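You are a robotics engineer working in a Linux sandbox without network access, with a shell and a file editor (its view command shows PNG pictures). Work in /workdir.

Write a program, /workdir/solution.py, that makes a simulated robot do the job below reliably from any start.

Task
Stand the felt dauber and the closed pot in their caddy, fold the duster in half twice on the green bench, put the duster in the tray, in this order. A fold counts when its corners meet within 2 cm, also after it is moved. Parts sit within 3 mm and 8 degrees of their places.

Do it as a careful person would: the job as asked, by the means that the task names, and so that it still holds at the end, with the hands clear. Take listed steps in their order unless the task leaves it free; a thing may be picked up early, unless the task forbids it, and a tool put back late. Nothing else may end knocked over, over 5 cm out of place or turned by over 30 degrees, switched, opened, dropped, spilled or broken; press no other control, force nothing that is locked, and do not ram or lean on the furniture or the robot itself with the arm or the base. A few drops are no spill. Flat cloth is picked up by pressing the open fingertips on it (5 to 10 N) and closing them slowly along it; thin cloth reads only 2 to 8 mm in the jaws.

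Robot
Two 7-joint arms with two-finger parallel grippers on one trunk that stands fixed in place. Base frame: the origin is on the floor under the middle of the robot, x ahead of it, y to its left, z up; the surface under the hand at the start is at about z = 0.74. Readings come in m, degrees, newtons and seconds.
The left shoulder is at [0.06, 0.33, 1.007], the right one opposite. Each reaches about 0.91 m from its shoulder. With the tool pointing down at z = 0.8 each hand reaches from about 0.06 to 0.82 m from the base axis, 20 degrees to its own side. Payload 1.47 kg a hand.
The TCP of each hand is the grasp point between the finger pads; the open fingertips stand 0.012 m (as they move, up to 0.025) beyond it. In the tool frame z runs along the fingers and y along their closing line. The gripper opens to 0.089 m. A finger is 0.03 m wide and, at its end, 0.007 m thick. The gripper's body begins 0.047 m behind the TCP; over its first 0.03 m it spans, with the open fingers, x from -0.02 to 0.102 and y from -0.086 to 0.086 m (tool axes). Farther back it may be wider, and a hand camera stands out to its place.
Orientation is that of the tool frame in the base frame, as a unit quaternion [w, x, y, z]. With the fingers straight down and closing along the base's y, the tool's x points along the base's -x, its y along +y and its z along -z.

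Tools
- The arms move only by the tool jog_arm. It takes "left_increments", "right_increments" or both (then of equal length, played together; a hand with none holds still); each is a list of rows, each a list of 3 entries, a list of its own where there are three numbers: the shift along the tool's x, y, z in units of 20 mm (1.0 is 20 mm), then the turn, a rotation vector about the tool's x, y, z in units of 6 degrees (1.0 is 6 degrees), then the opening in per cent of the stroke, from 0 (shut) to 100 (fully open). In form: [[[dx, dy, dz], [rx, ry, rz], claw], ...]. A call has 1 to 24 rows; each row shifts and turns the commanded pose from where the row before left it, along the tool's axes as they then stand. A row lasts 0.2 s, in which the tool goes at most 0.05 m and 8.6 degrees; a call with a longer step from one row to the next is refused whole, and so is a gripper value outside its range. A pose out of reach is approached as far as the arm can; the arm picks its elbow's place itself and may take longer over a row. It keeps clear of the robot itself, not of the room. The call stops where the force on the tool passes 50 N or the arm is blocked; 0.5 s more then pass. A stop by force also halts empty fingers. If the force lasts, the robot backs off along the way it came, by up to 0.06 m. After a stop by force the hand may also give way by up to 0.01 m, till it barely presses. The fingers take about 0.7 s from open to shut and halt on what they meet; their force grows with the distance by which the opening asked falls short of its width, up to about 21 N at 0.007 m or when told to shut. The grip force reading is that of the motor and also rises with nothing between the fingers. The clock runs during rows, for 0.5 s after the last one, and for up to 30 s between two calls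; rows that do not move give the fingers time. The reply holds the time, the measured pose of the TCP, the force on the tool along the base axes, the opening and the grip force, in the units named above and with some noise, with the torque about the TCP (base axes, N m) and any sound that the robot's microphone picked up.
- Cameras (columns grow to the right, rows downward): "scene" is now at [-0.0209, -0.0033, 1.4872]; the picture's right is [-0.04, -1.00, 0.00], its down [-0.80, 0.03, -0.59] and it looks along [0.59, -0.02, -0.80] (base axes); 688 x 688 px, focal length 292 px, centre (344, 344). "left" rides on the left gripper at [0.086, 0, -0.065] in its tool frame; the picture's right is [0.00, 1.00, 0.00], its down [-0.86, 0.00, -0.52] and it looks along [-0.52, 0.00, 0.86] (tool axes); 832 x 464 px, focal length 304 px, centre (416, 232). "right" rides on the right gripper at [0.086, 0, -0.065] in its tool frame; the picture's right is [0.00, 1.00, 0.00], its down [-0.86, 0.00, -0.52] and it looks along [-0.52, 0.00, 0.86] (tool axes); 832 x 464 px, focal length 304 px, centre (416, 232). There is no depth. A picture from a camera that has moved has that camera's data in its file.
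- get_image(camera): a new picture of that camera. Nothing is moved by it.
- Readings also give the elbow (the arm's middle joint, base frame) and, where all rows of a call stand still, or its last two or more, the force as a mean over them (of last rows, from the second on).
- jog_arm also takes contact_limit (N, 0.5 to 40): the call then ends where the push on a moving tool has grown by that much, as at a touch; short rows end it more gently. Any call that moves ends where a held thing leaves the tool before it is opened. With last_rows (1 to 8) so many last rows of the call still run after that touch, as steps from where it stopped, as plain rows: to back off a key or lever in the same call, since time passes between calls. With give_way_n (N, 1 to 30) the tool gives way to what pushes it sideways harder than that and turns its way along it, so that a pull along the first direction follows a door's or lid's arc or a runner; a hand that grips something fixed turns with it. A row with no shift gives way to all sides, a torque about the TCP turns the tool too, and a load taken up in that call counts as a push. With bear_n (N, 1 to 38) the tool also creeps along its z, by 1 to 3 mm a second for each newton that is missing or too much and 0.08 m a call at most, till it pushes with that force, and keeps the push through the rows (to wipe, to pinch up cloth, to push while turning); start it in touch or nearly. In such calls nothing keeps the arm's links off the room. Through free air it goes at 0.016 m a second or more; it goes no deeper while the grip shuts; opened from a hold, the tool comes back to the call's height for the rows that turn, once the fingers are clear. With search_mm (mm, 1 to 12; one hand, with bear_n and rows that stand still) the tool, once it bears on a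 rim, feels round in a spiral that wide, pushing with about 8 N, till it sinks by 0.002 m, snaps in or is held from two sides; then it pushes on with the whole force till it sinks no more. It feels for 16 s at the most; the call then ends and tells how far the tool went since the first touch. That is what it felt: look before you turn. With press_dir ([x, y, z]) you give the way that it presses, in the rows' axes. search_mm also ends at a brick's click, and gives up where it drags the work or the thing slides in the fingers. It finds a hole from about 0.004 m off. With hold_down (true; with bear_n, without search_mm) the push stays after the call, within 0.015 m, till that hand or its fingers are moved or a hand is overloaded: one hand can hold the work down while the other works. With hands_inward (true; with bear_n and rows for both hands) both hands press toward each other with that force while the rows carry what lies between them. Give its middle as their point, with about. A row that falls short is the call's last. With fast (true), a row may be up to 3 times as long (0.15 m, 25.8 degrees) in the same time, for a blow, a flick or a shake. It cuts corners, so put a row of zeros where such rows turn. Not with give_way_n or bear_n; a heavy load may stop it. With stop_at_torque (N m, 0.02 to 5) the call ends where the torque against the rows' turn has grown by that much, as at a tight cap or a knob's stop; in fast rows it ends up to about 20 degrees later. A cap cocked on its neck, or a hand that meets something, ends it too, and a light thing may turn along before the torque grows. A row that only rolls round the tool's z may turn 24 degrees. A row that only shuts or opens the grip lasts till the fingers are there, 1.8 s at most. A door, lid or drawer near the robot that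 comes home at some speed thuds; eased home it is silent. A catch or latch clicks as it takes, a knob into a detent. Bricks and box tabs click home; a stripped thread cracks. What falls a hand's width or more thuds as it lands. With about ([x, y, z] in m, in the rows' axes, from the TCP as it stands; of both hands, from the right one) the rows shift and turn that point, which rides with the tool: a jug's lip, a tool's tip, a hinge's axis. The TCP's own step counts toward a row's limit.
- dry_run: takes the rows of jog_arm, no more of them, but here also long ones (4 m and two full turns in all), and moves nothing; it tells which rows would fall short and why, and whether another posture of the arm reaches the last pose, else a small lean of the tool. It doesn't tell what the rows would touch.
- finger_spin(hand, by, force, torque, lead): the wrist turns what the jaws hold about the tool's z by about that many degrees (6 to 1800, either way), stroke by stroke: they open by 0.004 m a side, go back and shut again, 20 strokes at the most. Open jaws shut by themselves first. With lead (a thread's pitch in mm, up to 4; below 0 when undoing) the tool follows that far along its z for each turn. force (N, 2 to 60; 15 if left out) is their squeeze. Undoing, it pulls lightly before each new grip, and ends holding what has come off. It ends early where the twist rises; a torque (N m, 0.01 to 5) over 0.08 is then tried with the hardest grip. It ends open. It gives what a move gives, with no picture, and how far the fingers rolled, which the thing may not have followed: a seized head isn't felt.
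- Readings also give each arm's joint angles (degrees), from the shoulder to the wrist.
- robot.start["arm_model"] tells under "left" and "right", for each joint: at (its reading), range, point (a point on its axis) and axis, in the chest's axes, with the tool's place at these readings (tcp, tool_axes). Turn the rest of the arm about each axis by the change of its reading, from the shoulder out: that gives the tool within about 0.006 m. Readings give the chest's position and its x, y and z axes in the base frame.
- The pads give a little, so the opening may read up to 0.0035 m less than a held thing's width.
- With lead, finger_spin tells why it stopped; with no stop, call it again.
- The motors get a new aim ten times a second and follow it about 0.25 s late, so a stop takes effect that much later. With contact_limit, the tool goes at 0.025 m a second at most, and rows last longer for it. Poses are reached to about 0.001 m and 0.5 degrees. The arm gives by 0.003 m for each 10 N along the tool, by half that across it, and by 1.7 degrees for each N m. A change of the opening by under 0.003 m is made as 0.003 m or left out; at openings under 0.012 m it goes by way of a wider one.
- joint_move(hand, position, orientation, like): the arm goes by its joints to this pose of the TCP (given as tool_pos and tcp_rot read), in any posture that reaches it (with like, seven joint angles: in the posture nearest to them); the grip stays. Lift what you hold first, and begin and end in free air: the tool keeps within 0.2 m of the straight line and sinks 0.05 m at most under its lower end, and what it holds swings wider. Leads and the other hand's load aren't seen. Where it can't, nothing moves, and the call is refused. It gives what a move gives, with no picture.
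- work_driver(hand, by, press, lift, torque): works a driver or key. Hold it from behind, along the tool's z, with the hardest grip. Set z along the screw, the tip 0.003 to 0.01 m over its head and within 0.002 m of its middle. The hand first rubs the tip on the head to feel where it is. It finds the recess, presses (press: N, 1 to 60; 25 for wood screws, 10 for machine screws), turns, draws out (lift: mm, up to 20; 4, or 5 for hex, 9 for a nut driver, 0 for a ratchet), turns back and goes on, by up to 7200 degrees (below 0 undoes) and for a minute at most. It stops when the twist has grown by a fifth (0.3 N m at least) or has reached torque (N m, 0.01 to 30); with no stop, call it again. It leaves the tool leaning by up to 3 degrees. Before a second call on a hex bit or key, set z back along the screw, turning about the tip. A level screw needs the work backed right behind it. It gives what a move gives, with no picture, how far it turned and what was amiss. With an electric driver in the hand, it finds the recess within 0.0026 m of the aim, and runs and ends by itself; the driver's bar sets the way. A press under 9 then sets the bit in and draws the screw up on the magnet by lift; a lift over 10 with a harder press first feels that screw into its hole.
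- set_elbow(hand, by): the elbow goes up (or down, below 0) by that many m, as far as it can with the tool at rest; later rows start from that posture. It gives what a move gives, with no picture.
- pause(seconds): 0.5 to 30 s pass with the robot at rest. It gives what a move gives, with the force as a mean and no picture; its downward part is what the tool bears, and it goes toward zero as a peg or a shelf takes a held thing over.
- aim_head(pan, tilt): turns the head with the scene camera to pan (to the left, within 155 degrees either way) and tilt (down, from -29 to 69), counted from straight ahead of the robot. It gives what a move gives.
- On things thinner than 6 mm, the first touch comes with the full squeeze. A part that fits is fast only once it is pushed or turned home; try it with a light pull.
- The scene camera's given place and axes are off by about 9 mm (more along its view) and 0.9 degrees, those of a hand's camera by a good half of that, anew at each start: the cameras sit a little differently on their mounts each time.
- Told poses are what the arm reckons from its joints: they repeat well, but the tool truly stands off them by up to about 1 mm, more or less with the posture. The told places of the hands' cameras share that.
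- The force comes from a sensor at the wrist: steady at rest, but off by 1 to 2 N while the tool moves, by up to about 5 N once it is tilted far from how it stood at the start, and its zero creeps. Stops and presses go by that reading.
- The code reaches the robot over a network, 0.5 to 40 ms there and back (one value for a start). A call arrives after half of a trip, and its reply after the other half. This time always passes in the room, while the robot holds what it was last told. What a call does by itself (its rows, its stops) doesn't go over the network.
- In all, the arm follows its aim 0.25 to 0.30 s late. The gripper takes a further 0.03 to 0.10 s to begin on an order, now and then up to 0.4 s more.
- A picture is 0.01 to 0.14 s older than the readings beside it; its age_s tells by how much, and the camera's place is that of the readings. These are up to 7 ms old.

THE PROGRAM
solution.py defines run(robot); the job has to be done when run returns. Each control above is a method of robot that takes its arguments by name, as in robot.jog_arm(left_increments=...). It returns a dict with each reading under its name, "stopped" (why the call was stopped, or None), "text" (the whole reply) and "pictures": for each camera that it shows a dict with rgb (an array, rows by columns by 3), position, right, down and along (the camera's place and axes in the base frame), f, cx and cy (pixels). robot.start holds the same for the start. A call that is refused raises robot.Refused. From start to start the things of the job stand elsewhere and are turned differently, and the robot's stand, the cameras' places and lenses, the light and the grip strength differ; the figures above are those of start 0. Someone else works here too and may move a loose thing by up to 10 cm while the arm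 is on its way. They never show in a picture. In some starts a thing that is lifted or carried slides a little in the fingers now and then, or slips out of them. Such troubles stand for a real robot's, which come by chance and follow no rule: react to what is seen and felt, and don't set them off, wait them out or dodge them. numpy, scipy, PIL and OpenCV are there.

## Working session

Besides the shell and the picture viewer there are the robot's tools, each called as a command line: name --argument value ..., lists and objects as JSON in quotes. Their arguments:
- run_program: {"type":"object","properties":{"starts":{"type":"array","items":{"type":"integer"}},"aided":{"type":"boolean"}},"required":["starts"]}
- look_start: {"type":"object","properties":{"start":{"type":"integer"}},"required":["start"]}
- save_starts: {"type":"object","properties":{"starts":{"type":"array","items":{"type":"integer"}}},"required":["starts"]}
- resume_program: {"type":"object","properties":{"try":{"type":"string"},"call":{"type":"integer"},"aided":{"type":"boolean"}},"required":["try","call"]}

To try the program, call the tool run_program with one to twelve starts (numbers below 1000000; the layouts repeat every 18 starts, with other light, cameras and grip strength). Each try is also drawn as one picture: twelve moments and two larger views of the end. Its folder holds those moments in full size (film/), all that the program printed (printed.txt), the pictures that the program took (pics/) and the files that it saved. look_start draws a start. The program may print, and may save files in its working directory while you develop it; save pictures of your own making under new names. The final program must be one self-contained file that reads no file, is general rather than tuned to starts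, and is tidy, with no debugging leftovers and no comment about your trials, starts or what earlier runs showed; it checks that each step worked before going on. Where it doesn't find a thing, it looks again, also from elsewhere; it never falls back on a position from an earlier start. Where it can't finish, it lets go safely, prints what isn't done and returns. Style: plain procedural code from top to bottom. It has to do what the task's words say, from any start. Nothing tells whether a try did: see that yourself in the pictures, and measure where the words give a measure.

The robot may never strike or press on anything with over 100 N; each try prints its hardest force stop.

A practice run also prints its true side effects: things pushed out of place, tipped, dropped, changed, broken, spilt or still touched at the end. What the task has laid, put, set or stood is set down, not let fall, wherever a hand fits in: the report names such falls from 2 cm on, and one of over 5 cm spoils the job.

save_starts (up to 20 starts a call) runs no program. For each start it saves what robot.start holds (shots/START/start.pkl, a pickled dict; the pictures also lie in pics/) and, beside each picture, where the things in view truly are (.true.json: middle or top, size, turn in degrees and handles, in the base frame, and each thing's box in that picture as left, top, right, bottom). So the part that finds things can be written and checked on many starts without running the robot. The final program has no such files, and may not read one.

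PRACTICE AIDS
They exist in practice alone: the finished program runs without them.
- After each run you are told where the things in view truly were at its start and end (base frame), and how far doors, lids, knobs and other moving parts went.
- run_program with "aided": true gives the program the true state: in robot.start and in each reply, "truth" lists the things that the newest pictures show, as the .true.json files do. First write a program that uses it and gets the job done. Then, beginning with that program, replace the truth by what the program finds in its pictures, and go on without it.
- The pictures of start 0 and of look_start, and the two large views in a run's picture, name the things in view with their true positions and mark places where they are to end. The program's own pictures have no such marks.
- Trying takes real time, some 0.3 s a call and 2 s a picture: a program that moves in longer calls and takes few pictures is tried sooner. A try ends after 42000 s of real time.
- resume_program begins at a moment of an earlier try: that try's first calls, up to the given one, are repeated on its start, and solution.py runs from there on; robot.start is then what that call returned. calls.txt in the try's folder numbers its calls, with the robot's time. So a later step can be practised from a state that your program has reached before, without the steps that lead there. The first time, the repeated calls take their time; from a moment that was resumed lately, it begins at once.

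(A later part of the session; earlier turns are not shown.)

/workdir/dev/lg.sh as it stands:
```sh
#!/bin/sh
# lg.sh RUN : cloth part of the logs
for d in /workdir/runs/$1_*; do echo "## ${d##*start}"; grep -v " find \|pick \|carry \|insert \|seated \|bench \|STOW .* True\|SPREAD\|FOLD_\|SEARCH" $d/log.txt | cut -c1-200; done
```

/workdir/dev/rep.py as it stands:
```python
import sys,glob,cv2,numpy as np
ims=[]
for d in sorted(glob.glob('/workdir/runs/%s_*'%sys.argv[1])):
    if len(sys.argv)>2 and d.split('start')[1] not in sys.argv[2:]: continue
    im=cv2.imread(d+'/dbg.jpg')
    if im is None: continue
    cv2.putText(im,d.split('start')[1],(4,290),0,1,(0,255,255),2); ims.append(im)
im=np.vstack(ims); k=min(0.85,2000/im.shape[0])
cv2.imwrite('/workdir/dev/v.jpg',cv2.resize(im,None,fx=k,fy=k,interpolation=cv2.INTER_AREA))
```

```bash
cd /workdir/dev; sh lg.sh 062; python3 rep.py 062
```

```text
## 20
t90 patch (480 106) (300 319)
t102 T A0.28 123x208 s79 
t134   span 254 [2.3, 2.0]
t156 T A0.77 248x283 s158 
t177 UNROLL True 
t186 T A0.97 304x311 s18 
t206 UNROLL True 
t215 T A0.98 305x310 s15 
t248   span 278 [2.0, 2.0]
t264 T A0.51 157x315 s7 gap 4,8 top 15 (478 -54 1)(479 262 1)(479 258 2)(483 -48 2)
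t276  pinch_edge True w6.7 lean [0. 3.] gap 3,12 top 24 (465 -39 4)(479 257 1)(479 254 2)(471 -38 14)
t293 T A0.26 157x160 s6 gap 7 top 15 (477 251 6)(479 256 1)(479 252 2)(480 257 5)
t314 PAT  gap 7
t328 SLIDE  
t334 T A0.26 158x160 s5 gap 7 top 14 (678 103 4)(679 108 1)(679 105 2)(681 109 2)
t356  pinch_edge False w57.1 lean [-0.  1.] gap 15 top 31 (685 102 5)(682 115 1)(682 113 2)(684 117 4)
t356 DRAW_IN  
t362  trace None
t371 T A0.26 158x160 s7 gap 15 top 31 (685 102 5)(682 115 1)(682 113 2)(684 117 4)
t391  pinch_edge False w57.7 lean [-0.  1.] gap 15 top 34 (706 82 5)(703 91 1)(704 92 2)(705 97 5)
t391 DRAW_IN  
t396  trace None
t406 T A0.27 159x160 s10 gap 15 top 34 (706 82 5)(703 91 1)(704 92 2)(705 97 5)
t418 SLIDE  
t424 T A0.26 156x161 s9 gap 16 top 30 (688 93 6)(683 101 1)(683 103 1)(684 108 5)
t447  pinch_edge False w57.7 lean [-0.  1.] gap 16 top 31 (702 87 5)(700 98 1)(699 99 1)(701 103 5)
t447 DRAW_IN  
t452  trace None
t463 T A0.26 157x158 s12 gap 16 top 31 (702 87 5)(700 98 1)(699 99 1)(701 103 5)
t484  pinch_edge False w57.1 lean [0. 1.] gap 16 top 27 (701 91 5)(701 99 1)(699 104 1)(701 107 5)
t484 DRAW_IN  
t491  trace None
t501 T A0.26 156x162 s9 gap 16 top 27 (701 91 5)(701 99 1)(699 104 1)(701 107 5)
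t513 SLIDE  
t518 T A0.26 155x161 s7 gap 16 top 23 (685 93 5)(683 102 1)(680 106 1)(681 109 5)
t518 LAY_IN_TRAY False 
t522 T A0.26 157x163 s8 gap 16 top 23 (685 93 5)(683 102 1)(680 106 1)(681 109 5)
t548  drape None (368 107 856) w26.4 | (420 -560 1060) w88.7
t548 SHAKE_OUT  
t554 T A0.21 140x151 s44 
t582  drape None (369 107 857) w26.7 | (420 -559 1060) w88.7
t582 SHAKE_OUT  
t588 T A0.20 116x179 s51 
t610  drape None (369 107 858) w26.4 | (420 -560 1060) w88.7
t610 SHAKE_OUT  
t616 T A0.20 128x137 s84 
t643  drape None (370 108 858) w26.7 | (420 -559 1060) w88.7
t643 SHAKE_OUT  
t650 T A0.20 104x164 s83 
t674  drape None (368 106 858) w26.7 | (420 -559 1060) w88.7
t674 SHAKE_OUT  
t680 T A0.18 94x163 s86 
t688   STOP jog_arm stopped in row 6 (left hand): the held thing left the tool; the commanded pose is now the measured one
t690  pinch False (364 102 765) w31.9 | (420 -560 1060) w88.7
t692 SHAKE_OUT  
t698 T A0.18 95x162 s87 
t721  drape None (370 106 858) w26.7 | (420 -559 1060) w88.7
t721 SHAKE_OUT  
t727 T A0.17 92x149 s95 
t755  drape None (369 108 859) w26.4 | (420 -560 1060) w88.7
t755 SHAKE_OUT  
t760 T A0.18 117x136 s82 
t784  drape None (370 106 858) w26.7 | (420 -560 1060) w88.7
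t784 SHAKE_OUT  
t790 T A0.17 113x133 s78 
t814  drape None (370 107 858) w26.7 | (420 -559 1060) w88.7
t814 SHAKE_OUT  
t820 T A0.17 111x138 s80 
t843  drape None (369 106 859) w26.7 | (420 -560 1060) w88.7
t843 SHAKE_OUT  
t849 T A0.17 113x138 s79 
t873  drape None (369 106 858) w26.4 | (420 -560 1060) w88.7
t873 SHAKE_OUT  
t878 T A0.17 111x137 s78 
t902  drape None (370 105 858) w26.7 | (420 -560 1060) w88.7
t902 SHAKE_OUT  
t908 T A0.17 112x143 s77 
t936  drape None (369 107 858) w26.4 | (420 -560 1060) w88.7
t936 SHAKE_OUT  
t941 T A0.18 117x141 s69 
t965  drape None (370 107 857) w26.4 | (420 -560 1060) w88.7
t965 SHAKE_OUT  
t970 T A0.18 119x143 s67 
t999  drape None (369 107 858) w26.4 | (420 -560 1060) w88.7
t999 SHAKE_OUT  
t1005 T A0.18 123x144 s52 
t1029  drape None (370 106 858) w26.4 | (420 -560 1060) w88.7
t1029 SHAKE_OUT  
t1034 T A0.18 124x145 s46 
t1063  drape None (370 107 858) w26.4 | (420 -560 1060) w88.7
t1063 SHAKE_OUT  
t1069 T A0.19 125x145 s46 
t1093  drape None (370 108 858) w26.4 | (420 -559 1060) w88.7
t1093 SHAKE_OUT  
t1098 T A0.18 126x144 s45 
t1124  drape None (370 107 858) w26.4 | (420 -560 1060) w88.7
t1124 SHAKE_OUT  
t1124 DO_JOB the duster is not folded and not in the tray 
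## 21
t85 patch (475 228) (248 421)
t95 T A0.30 131x207 s85 
t130   span 249 [2.9, 3.2]
t154 T A0.71 229x301 s92 
t180   span 273 [1.9, 1.9]
t203 T A0.92 288x311 s17 
t224 UNROLL True 
t235 T A1.01 311x312 s11 
t263   span 276 [1.9, 1.9]
t280 T A0.52 159x314 s9 gap 6,45 top 14 (471 385 1)(439 105 1)(475 78 1)(477 385 1)
t293  pinch_edge True w6.7 lean [0. 4.] gap 7,35 top 25 (470 382 1)(436 100 1)(459 89 25)(477 382 1)
t308 T A0.26 159x160 s3 gap 60 top 34 (470 382 1)(453 337 33)(471 376 13)(477 382 1)
t323 PAT  gap 53
t338 SLIDE  
t343 T A0.26 159x161 s5 gap 53 top 22 (612 229 1)(600 185 22)(616 223 10)(618 230 1)
t368  pinch_edge False w57.3 lean [-0.  1.] gap 48 top 26 (598 236 1)(590 197 22)(601 234 9)(602 239 2)
t368 DRAW_IN  
t374  trace None
t383 T A0.26 158x159 s7 gap 48 top 26 (598 236 1)(590 197 22)(601 234 9)(602 239 2)
t405  pinch_edge False w56.3 lean [-0.  1.] gap 52 top 30 (595 244 1)(588 201 22)(599 239 9)(600 247 2)
t405 DRAW_IN  
t410  trace None
t419 T A0.26 156x159 s8 gap 52 top 30 (595 244 1)(588 201 22)(599 239 9)(600 247 2)
t441  pinch_edge False w56.8 lean [-0.  1.] gap 49 top 28 (586 254 1)(577 214 22)(589 250 9)(590 257 2)
t441 DRAW_IN  
t446  trace None
t455 T A0.25 153x159 s12 gap 49 top 28 (586 254 1)(577 214 22)(589 250 9)(590 257 2)
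t466 SLIDE  
t472 T A0.25 152x160 s12 gap 47 top 27 (609 227 1)(594 191 21)(612 223 9)(613 230 2)
t495  pinch_edge False w57.3 lean [-0.  1.] gap 48 top 31 (608 234 1)(589 201 22)(611 229 10)(613 237 2)
t495 DRAW_IN  
t500  trace None
t510 T A0.25 150x158 s11 gap 48 top 31 (608 234 1)(589 201 22)(611 229 10)(613 237 2)
t533  pinch_edge False w57.3 lean [-0.  1.] gap 47 top 28 (609 236 1)(585 209 23)(610 236 8)(612 241 2)
t533 DRAW_IN  
t538  trace None
t547 T A0.25 152x159 s13 gap 47 top 28 (609 236 1)(585 209 23)(610 236 8)(612 241 2)
t547 LAY_IN_TRAY False 
t548 T A0.25 152x159 s13 gap 47 top 28 (609 236 1)(585 209 23)(610 236 8)(612 241 2)
t576  drape None (362 228 856) w26.4 | (420 -560 1060) w88.8
t576 SHAKE_OUT  
t583 T A0.28 122x181 s128 
t621   span 337 [2.4, 1.9]
t644 T A0.37 122x201 s178 
t671   span 240 [2.4, 2.9]
t696 T A0.43 136x234 s176 
t730   span 248 [2.9, 1.9]
t754 T A0.44 136x221 s162 
t786   span 353 [2.9, 2.4]
t812 T A0.45 141x232 s147 
t848   span 237 [9.9, 1.6]
t873 T A0.95 303x305 s40 
t873 UNROLL False 
t906   span 254 [1.9, 2.4]
t930 T A0.92 288x311 s34 
t951 UNROLL True 
t961 T A0.96 304x310 s41 
t961 UNROLL False 
t995   span 265 [1.9, 2.4]
t1018 T A0.83 262x306 s32 
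t1018 UNROLL False 
t1046   span 271 [2.4, 2.4]
t1070 T A0.79 244x310 s66 
t1090 UNROLL True 
t1101 T A0.85 265x308 s24 
t1123 UNROLL True 
t1134 T A0.85 263x310 s26 
t1161   span 277 [3.5, 2.4]
t1184 T A0.79 249x305 s91 
t1205 UNROLL True 
t1216 T A0.84 263x307 s29 
t1237 UNROLL True 
t1248 T A0.84 262x308 s29 
t1278   span 259 [1.9, 1.9]
t1305 T A0.95 296x312 s62 
t1326 UNROLL True 
t1337 T A1.00 310x313 s21 
t1369   span 278 [1.9, 1.9]
t1387 T A0.52 158x320 s8 gap 13,29 top 19 (471 388 14)(467 377 8)(468 69 1)(458 96 2)
t1400  pinch_edge True w9.6 lean [0. 3.] gap 12,31 top 29 (470 383 14)(466 373 9)(456 78 9)(456 108 15)
t1416 T A0.26 159x160 s6 gap 24 top 29 (469 382 15)(466 373 9)(462 373 29)(452 365 16)
t1438 PAT  gap 27
t1452 SLIDE  
t1457 T A0.26 159x160 s5 gap 27 top 18 (613 231 8)(612 224 5)(610 224 13)(596 210 12)
t1476  pinch_edge True w11.2 lean [-1.  4.] gap 27 top 27 (613 245 8)(613 237 6)(616 229 13)(597 224 12)
t1485 DRAW_IN  
t1490 T A0.28 162x166 s9 gap 28 top 33 (650 -1 15)(647 -1 11)(660 -24 20)(633 -22 17)
t1502   STOP jog_arm stopped in row 3 (right hand): the held thing left the tool; the commanded pose is now the measured one
t1503 SMOOTH  
t1508 T A0.27 159x163 s3 gap 28 top 24 (651 4 14)(647 3 11)(650 -3 20)(633 -17 17)
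t1520   STOP jog_arm stopped in row 3 (right hand): the held thing left the tool; the commanded pose is now the measured one
t1522 SMOOTH  
t1527 T A0.27 159x162 s3 gap 27 top 23 (650 6 14)(647 6 11)(648 0 18)(633 -15 17)
t1547 PAT  gap 28
t1555 T A0.27 159x162 s3 gap 28 top 22 (653 8 13)(649 7 12)(650 1 14)(635 -14 15)
t1555 LAY_IN_TRAY True 
t1555 DO_JOB  
## 26
t86 patch (578 4) (398 223)
t96 T A0.30 132x213 s85 
t136   span 281 [1.9, 2.4]
t157 T A0.75 248x269 s151 
t188   span 270 [1.9, 1.9]
t192   SHORT [' far as the arm can: row 8 (row 8: the arm is stretched; short by 0.004 m and 0.0 degrees)'] {'left': [0.78, 0.14, 0.77, 269.59, 4.82, -1.32, 55.0], 'right': [0.78, -0.13, 0.77, -90.41,
t211 T A0.92 283x311 s160 
t231 UNROLL True 
t240 T A1.00 309x311 s14 
t266  pinch False (686 0 765) w0.0 | (408 1 766) w1.9
t283 T A0.97 303x312 s83 
t283 UNROLL False 
t318   span 278 [1.9, 10.0]
t337 T A0.94 287x315 s11 
t359 UNROLL True 
t370 T A1.01 311x313 s8 
t394   span 274 [1.9, 1.9]
t411 T A0.52 161x314 s6 gap 5,8 top 14 (573 157 1)(577 -153 12)(573 -152 10)(581 156 2)
t425  pinch_edge True w11.6 lean [0. 4.] gap 3,7 top 24 (574 151 1)(552 -143 24)(549 -143 23)(581 151 2)
t440 T A0.35 159x201 s124 
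t468   span 218 [3.5, 9.2]
t491 T A0.30 139x208 s76 
t524  drape None (420 560 1060) w88.3 | (466 4 856) w25.9
t524 SHAKE_OUT  
t536 T A0.24 120x179 s88 
t568  drape None (420 560 1060) w88.3 | (467 3 856) w26.5
t568 SHAKE_OUT  
t579 T A0.26 162x164 s86 
t607  drape None (468 4 855) w26.7 | (420 -560 1060) w88.8
t607 SHAKE_OUT  
t613 T A0.23 113x176 s110 
t636  drape None (468 6 854) w26.7 | (420 -560 1060) w88.8
t636 SHAKE_OUT  
t643 T A0.22 140x146 s68 
t667  drape None (468 5 857) w27.3 | (420 -560 1060) w88.8
t667 SHAKE_OUT  
t674 T A0.26 134x160 s99 
t699  drape None (467 5 856) w26.5 | (420 -560 1060) w88.8
t699 SHAKE_OUT  
t705 T A0.23 93x197 s111 
t740   span 263 [2.7, 4.1]
t759 T A0.37 145x180 s145 
t790   span 265 [3.2, 11.9]
t810 T A0.39 134x219 s153 
t840   span 242 [2.7, 1.9]
t865 T A0.81 262x297 s55 
t886 UNROLL True 
t895 T A0.93 299x302 s19 
t895 UNROLL False 
t926   span 260 [10.5, 1.9]
t936 DO_JOB the duster is not folded and not in the tray 
## 27
t86 patch (580 170) (400 371)
t96 T A0.29 134x180 s117 
t130   span 261 [1.6, 2.9]
t151 T A0.71 226x270 s152 
t177   span 239 [1.9, 11.2]
t181   SHORT [' far as the arm can: row 7 (row 7: the arm is stretched; short by 0.005 m and 0.0 degrees)'] {'left': [0.78, 0.29, 0.77, 270.33, 0.0, 0.0, 55.0], 'right': [0.78, 0.05, 0.77, -89.92, 19.
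t199 T A0.89 287x295 s97 
t220 UNROLL True 
t231 T A0.96 298x311 s41 
t231 UNROLL False 
t259   span 270 [1.9, 1.9]
t281 T A0.89 282x300 s144 
t281 UNROLL False 
t312   span 284 [1.9, 1.9]
t333 T A0.85 262x313 s18 
t354 UNROLL True 
t365 T A0.92 283x312 s7 
t386 UNROLL True 
t397 T A0.88 272x313 s8 
t428   span 270 [1.9, 1.9]
t433   SHORT [' far as the arm can: row 8 (row 8: the arm is stretched; short by 0.005 m and 0.0 degrees)'] {'left': [0.78, 0.31, 0.77, 269.18, 0.0, 0.0, 55.0], 'right': [0.78, 0.04, 0.77, -90.74, 18.
t453 T A0.89 274x314 s11 
t475 UNROLL True 
t485 T A0.87 269x311 s7 
t485 UNROLL False 
t511   span 269 [12.0, 11.2]
t532 T A0.79 242x312 s7 
t553 UNROLL True 
t564 T A0.92 282x312 s7 
t585 UNROLL True 
t596 T A0.87 268x311 s10 
t621   span 264 [1.9, 2.4]
t626   SHORT [' far as the arm can: row 8 (row 8: the arm is stretched; short by 0.006 m and 0.0 degrees)'] {'left': [0.78, 0.3, 0.77, 270.0, 0.0, 0.0, 55.0], 'right': [0.78, 0.04, 0.77, -89.92, 18.58
t646 T A0.89 272x316 s15 
t667 UNROLL True 
t677 T A0.87 269x312 s12 
t677 UNROLL False 
t703   span 273 [12.0, 12.0]
t724 T A0.79 242x314 s8 
t747 UNROLL True 
t758 T A0.92 283x313 s8 
t780 UNROLL True 
t790 T A0.87 269x312 s10 
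t821   span 262 [1.9, 2.4]
t825   SHORT [' far as the arm can: row 8 (row 8: the arm is stretched; short by 0.006 m and 0.0 degrees)'] {'left': [0.78, 0.3, 0.77, 269.52, 0.0, 0.0, 55.0], 'right': [0.78, 0.04, 0.77, -90.32, 18.5
t845 T A0.84 252x314 s17 
t866 UNROLL True 
t876 T A0.88 271x313 s13 
t876 UNROLL False 
t903   span 275 [12.0, 12.0]
t913 DO_JOB the duster is not folded and not in the tray 
## 30
t84 patch (475 90) (198 321)
t95 T A0.27 128x203 s90 
t129   span 263 [2.4, 8.8]
t153 T A0.72 249x259 s146 
t188   span 243 [2.1, 2.4]
t212 T A0.91 277x313 s99 
t212 UNROLL False 
t247   span 250 [2.1, 2.4]
t271 T A0.91 282x310 s12 
t291 UNROLL True 
t302 T A1.00 311x312 s12 
t333   span 279 [2.1, 2.1]
t351 T A0.52 158x314 s5 gap 12,14 top 15 (476 -64 11)(471 235 14)(475 243 3)(469 -67 2)
t365  pinch_edge True w5.9 lean [-0.  4.] gap 14,19 top 35 (455 -41 35)(470 229 13)(475 237 3)(449 -49 19)
t380 T A0.26 157x162 s11 gap 48 top 35 (452 198 17)(469 228 17)(475 237 1)(458 219 35)
t400 PAT  gap 51
t414 SLIDE  
t420 T A0.27 159x165 s8 gap 49 top 28 (619 51 15)(646 85 15)(650 87 2)(636 81 5)
t442  pinch_edge False w57.7 lean [0. 1.] gap 50 top 26 (611 64 16)(636 99 16)(640 102 2)(626 95 6)
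t442 DRAW_IN  
t448  trace None
t458 T A0.26 158x162 s10 gap 50 top 26 (611 64 16)(636 99 16)(640 102 2)(626 95 6)
t478  pinch_edge False w57.0 lean [-0.  1.] gap 52 top 29 (610 63 14)(634 102 16)(638 105 2)(622 93 5)
t478 DRAW_IN  
t483  trace None
t493 T A0.26 159x162 s10 gap 52 top 29 (610 63 14)(634 102 16)(638 105 2)(622 93 5)
t515  pinch_edge False w57.7 lean [-0.  1.] gap 52 top 33 (606 66 14)(630 105 16)(634 108 2)(619 96 5)
t515 DRAW_IN  
t520  trace None
t529 T A0.26 159x163 s9 gap 52 top 33 (606 66 14)(630 105 16)(634 108 2)(619 96 5)
t549  pinch_edge False w57.7 lean [-0.  1.] gap 52 top 34 (605 67 14)(630 106 17)(634 109 2)(618 97 5)
t549 DRAW_IN  
t554  trace None
t563 T A0.26 159x163 s8 gap 52 top 34 (605 67 14)(630 106 17)(634 109 2)(618 97 5)
t574 SLIDE  
t580 T A0.26 157x164 s9 gap 50 top 29 (620 48 13)(646 85 16)(650 87 2)(635 77 9)
t603  pinch_edge False w57.0 lean [0. 1.] gap 50 top 32 (620 48 14)(647 83 17)(652 85 2)(635 76 8)
t603 DRAW_IN  
t608  trace None
t617 T A0.27 160x164 s9 gap 50 top 32 (620 48 14)(647 83 17)(652 85 2)(635 76 8)
t617 LAY_IN_TRAY False 
t618 T A0.27 159x164 s10 gap 50 top 32 (620 48 14)(647 83 17)(652 85 2)(635 76 8)
t648  drape None (420 560 1060) w88.9 | (363 89 854) w26.9
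t648 SHAKE_OUT  
t660 T A0.22 136x145 s77 
t683  drape None (363 91 857) w26.2 | (420 -560 1060) w88.6
t683 SHAKE_OUT  
t690 T A0.21 138x140 s66 
t713  drape None (363 94 858) w26.9 | (420 -560 1060) w88.6
t713 SHAKE_OUT  
t720 T A0.19 104x164 s86 
t741  drape None (364 91 857) w26.2 | (420 -560 1060) w88.6
t741 SHAKE_OUT  
t747 T A0.28 135x178 s129 
t776   span 309 [2.1, 2.4]
t800 T A0.65 205x279 s155 
t825   span 262 [2.1, 2.1]
t849 T A0.92 286x309 s21 
t869 UNROLL True 
t880 T A1.00 309x312 s10 
t907   span 276 [2.1, 2.1]
t925 T A0.52 159x314 s9 gap 8,12 top 16 (476 246 8)(470 -57 8)(470 -67 1)(472 245 1)
t937  pinch_edge True w7.3 lean [1. 3.] gap 8,13 top 27 (475 241 8)(463 -50 12)(459 -57 2)(472 240 1)
t952 T A0.26 157x158 s2 gap 30 top 27 (475 241 7)(465 233 20)(463 229 27)(472 241 1)
t967 PAT  gap 18
t981 SLIDE  
t987 T A0.26 157x159 s3 gap 18 top 26 (647 91 6)(638 92 13)(632 84 13)(644 90 1)
t1006  pinch_edge True w11.9 lean [1. 5.] gap 18 top 31 (647 106 5)(638 106 12)(633 99 13)(645 105 1)
t1015 DRAW_IN  
t1020 T A0.27 159x161 s8 gap 22 top 26 (631 -144 11)(622 -145 20)(625 -158 20)(629 -142 6)
t1032   STOP jog_arm stopped in row 3 (right hand): the held thing left the tool; the commanded pose is now the measured one
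t1034 SMOOTH  
t1038 T A0.27 158x161 s3 gap 16 top 22 (632 -138 11)(624 -138 17)(626 -149 16)(630 -137 6)
t1050   STOP jog_arm stopped in row 3 (right hand): the held thing left the tool; the commanded pose is now the measured one
t1052 SMOOTH  
t1057 T A0.27 158x161 s3 gap 15 top 22 (633 -132 11)(625 -132 18)(627 -141 16)(631 -131 6)
t1072 PAT  gap 16
t1074 T A0.27 159x162 s3 gap 16 top 22 (636 -130 10)(628 -130 17)(631 -140 17)(634 -129 6)
t1074 LAY_IN_TRAY True 
t1074 DO_JOB  
## 36
t88 patch (528 86) (348 267)
t97 T A0.26 121x197 s86 
t128   span 231 [2.0, 2.7]
t148 T A0.61 231x236 s136 
t182   span 268 [2.0, 2.4]
t202 T A0.86 279x294 s153 
t202 UNROLL False 
t236   span 264 [2.0, 2.0]
t256 T A0.94 285x311 s129 
t278 UNROLL True 
t289 T A1.01 311x313 s9 
t319   span 279 [2.0, 2.0]
t335 T A0.52 159x316 s6 gap 7,8 top 12 (527 -71 1)(530 -64 1)(530 243 1)(526 237 1)
t349  pinch_edge True w8.0 lean [-0.  4.] gap 7,15 top 28 (520 -63 1)(521 -61 16)(529 237 1)(525 231 1)
t364 T A0.26 158x159 s4 gap 12 top 17 (524 232 10)(524 237 11)(529 238 1)(525 232 1)
t385 PAT  gap 11
t401 SLIDE  
t407 T A0.31 156x189 s59 
t410 T A0.31 154x193 s57 
t410 LAY_IN_TRAY False 
t412 T A0.30 152x192 s57 
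t446  drape None (420 560 1060) w88.7 | (417 85 852) w26.9
t446 SHAKE_OUT  
t458 T A0.19 120x153 s70 
t481  drape None (417 87 856) w26.9 | (420 -560 1061) w88.4
t481 SHAKE_OUT  
t488 T A0.17 125x142 s40 
t517  drape None (417 88 856) w26.9 | (420 -560 1061) w88.4
t517 SHAKE_OUT  
t523 T A0.22 112x179 s91 
t552   span 193 [2.0, 3.6]
t572 T A0.66 244x264 s125 
t607   span 260 [2.0, 2.7]
t628 T A0.85 269x305 s12 
t649 UNROLL True 
t660 T A0.97 307x307 s12 
t682 UNROLL True 
t698 T A0.97 307x308 s12 
t722   span 257 [2.4, 8.3]
t743 T A0.96 301x307 s13 
t764 UNROLL True 
t776 T A0.98 308x309 s11 
t796  pinch False (746 87 767) w0.0 | (471 84 766) w2.0
t815 T A0.96 302x309 s13 
t815 UNROLL False 
t845   span 283 [2.0, 2.0]
t864 T A0.90 280x314 s19 
t886 UNROLL True 
t898 T A1.00 310x312 s18 
t925   span 274 [1.5, 2.0]
t942 T A0.52 159x313 s7 gap 10,21 top 16 (512 -79 1)(529 -66 1)(522 240 1)(530 234 1)
t954  pinch_edge True w12.1 lean [0. 3.] gap 9,17 top 24 (506 -65 1)(519 -62 11)(523 236 1)(530 230 1)
t969 T A0.32 156x188 s113 
t995   span 287 [2.0, 2.7]
t1019 T A0.40 143x204 s160 
t1046   span 267 [2.7, 2.0]
t1067 T A0.53 190x250 s154 
t1099   span 221 [2.0, 2.4]
t1119 T A0.72 247x273 s141 
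t1153   span 237 [2.0, 3.2]
t1172 T A0.82 276x280 s143 
t1193 UNROLL True 
t1204 T A0.91 281x303 s158 
t1204 UNROLL False 
t1238   span 279 [2.0, 2.0]
t1248 DO_JOB the duster is not folded and not in the tray 
```

View /workdir/dev/v.jpg

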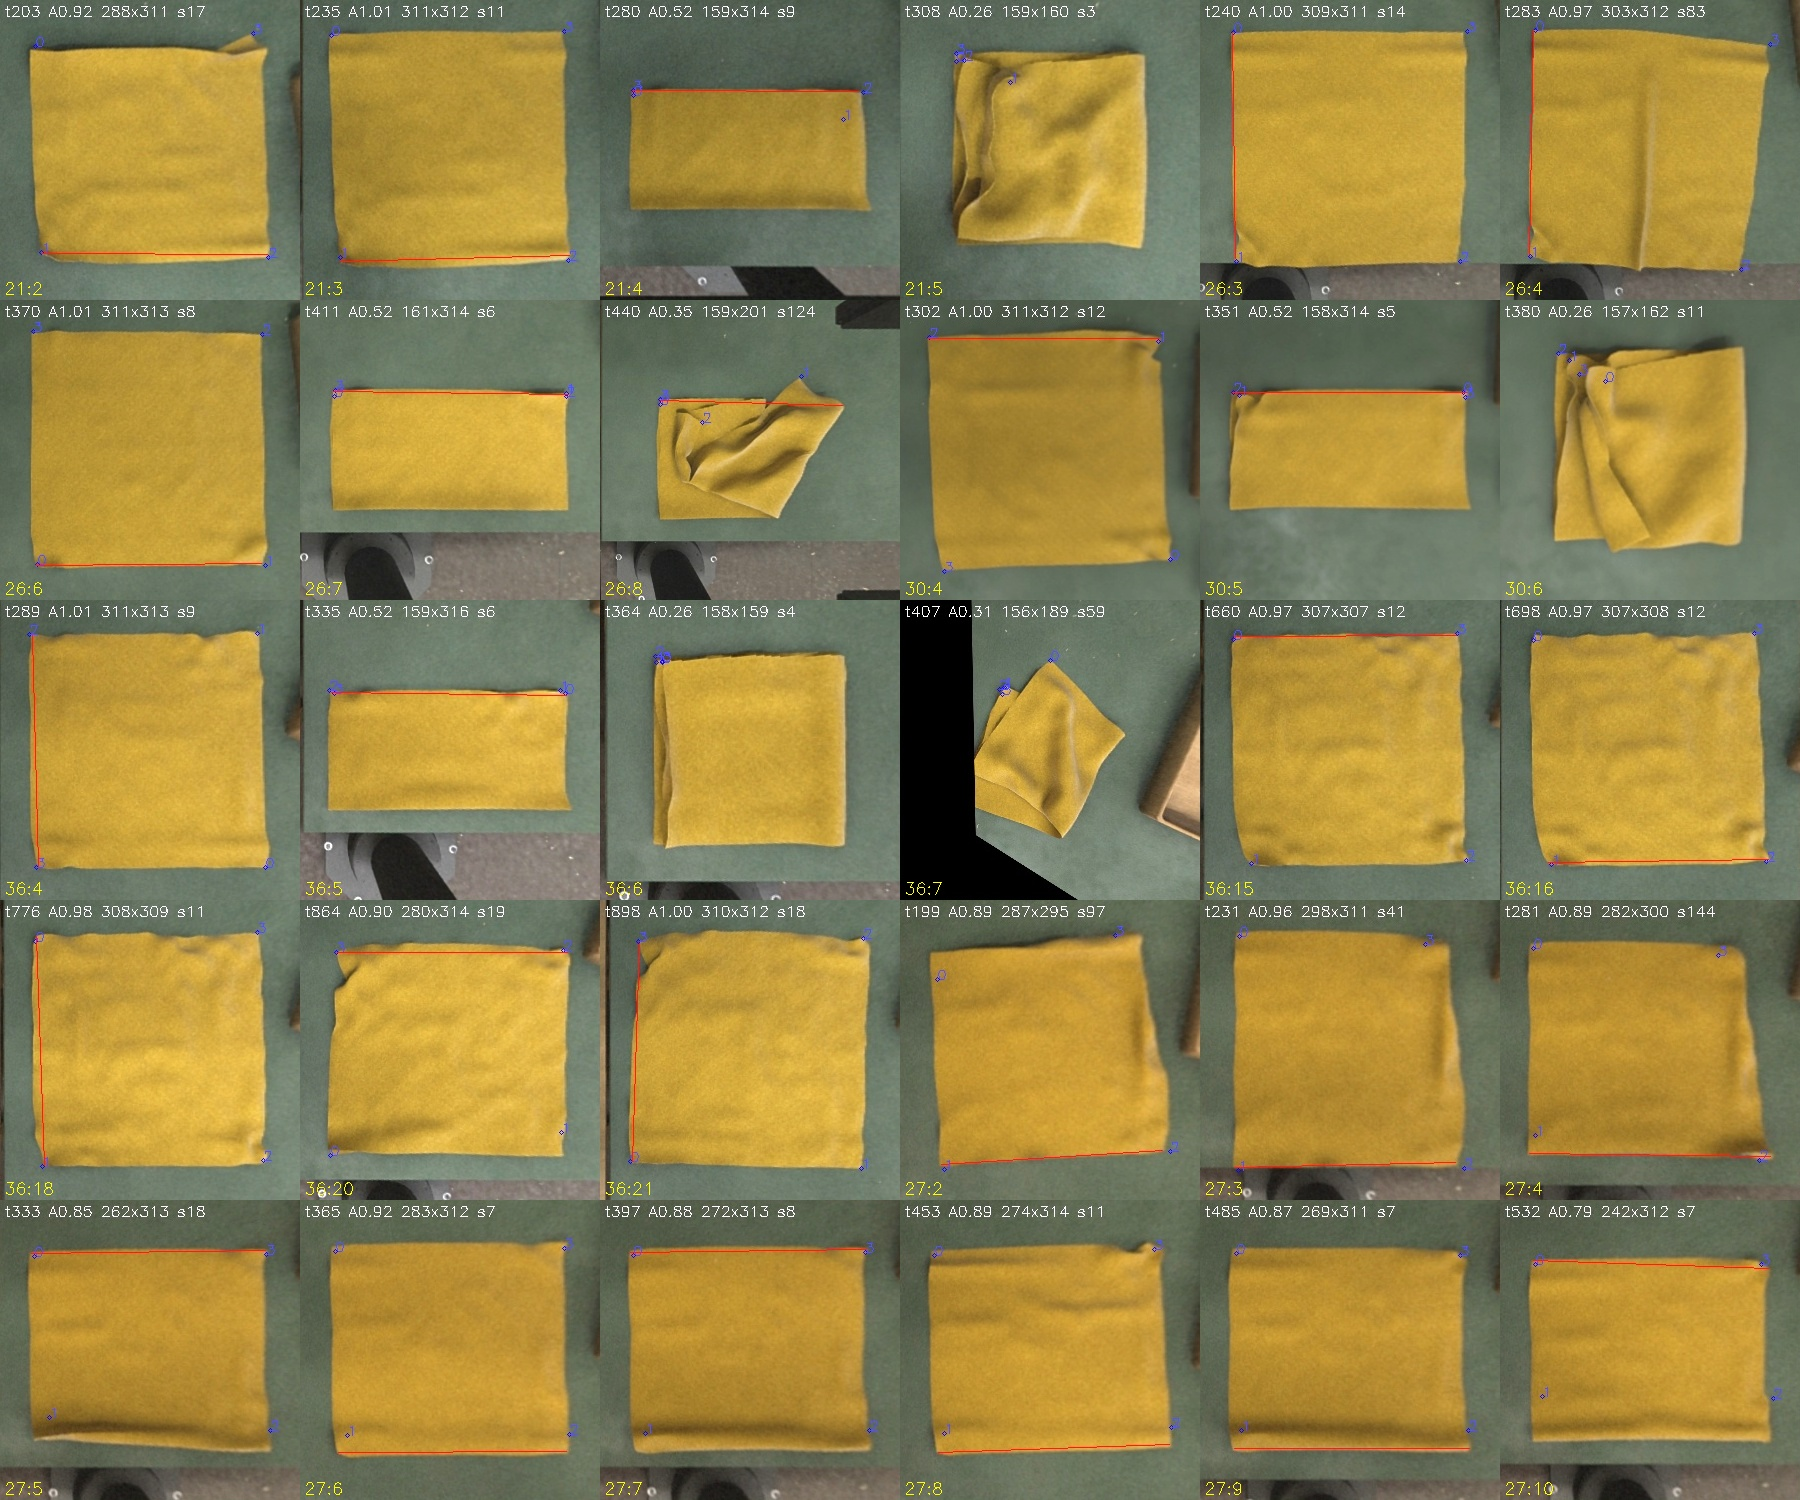

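```bash
cd /workdir/dev; cat > tl.py <<'EOF'
# tl.py RUN START:k,k-k ... chosen tiles of dbg.jpg
import sys,cv2,numpy as np
T=[]
for a in sys.argv[2:]:
    s,ks=a.split(':'); im=cv2.imread('/workdir/runs/%s_start%s/dbg.jpg'%(sys.argv[1],s))
    for part in ks.split(','):
        r=[int(v) for v in part.split('-')]
        for k in range(r[0],r[-1]+1):
            t=im[k//6*300:k//6*300+300,k%6*300:k%6*300+300].copy()
            if t.shape[0]==300 and t.any(): t=cv2.convertScaleAbs(t,alpha=1.25); cv2.putText(t,'%s:%d'%(s,k),(4,294),0,0.55,(0,255,255),1); T.append(t)
T+=[T[0]*0]*(-len(T)%6)
cv2.imwrite('/workdir/dev/v.jpg',np.vstack([np.hstack(T[i:i+6]) for i in range(0,len(T),6)]))
EOF
python3 tl.py 062 21:2-5 26:3-4,6-8 30:4-6 36:4-7,15-16,18,20-21 27:2-10
```

```text
(no output)
```

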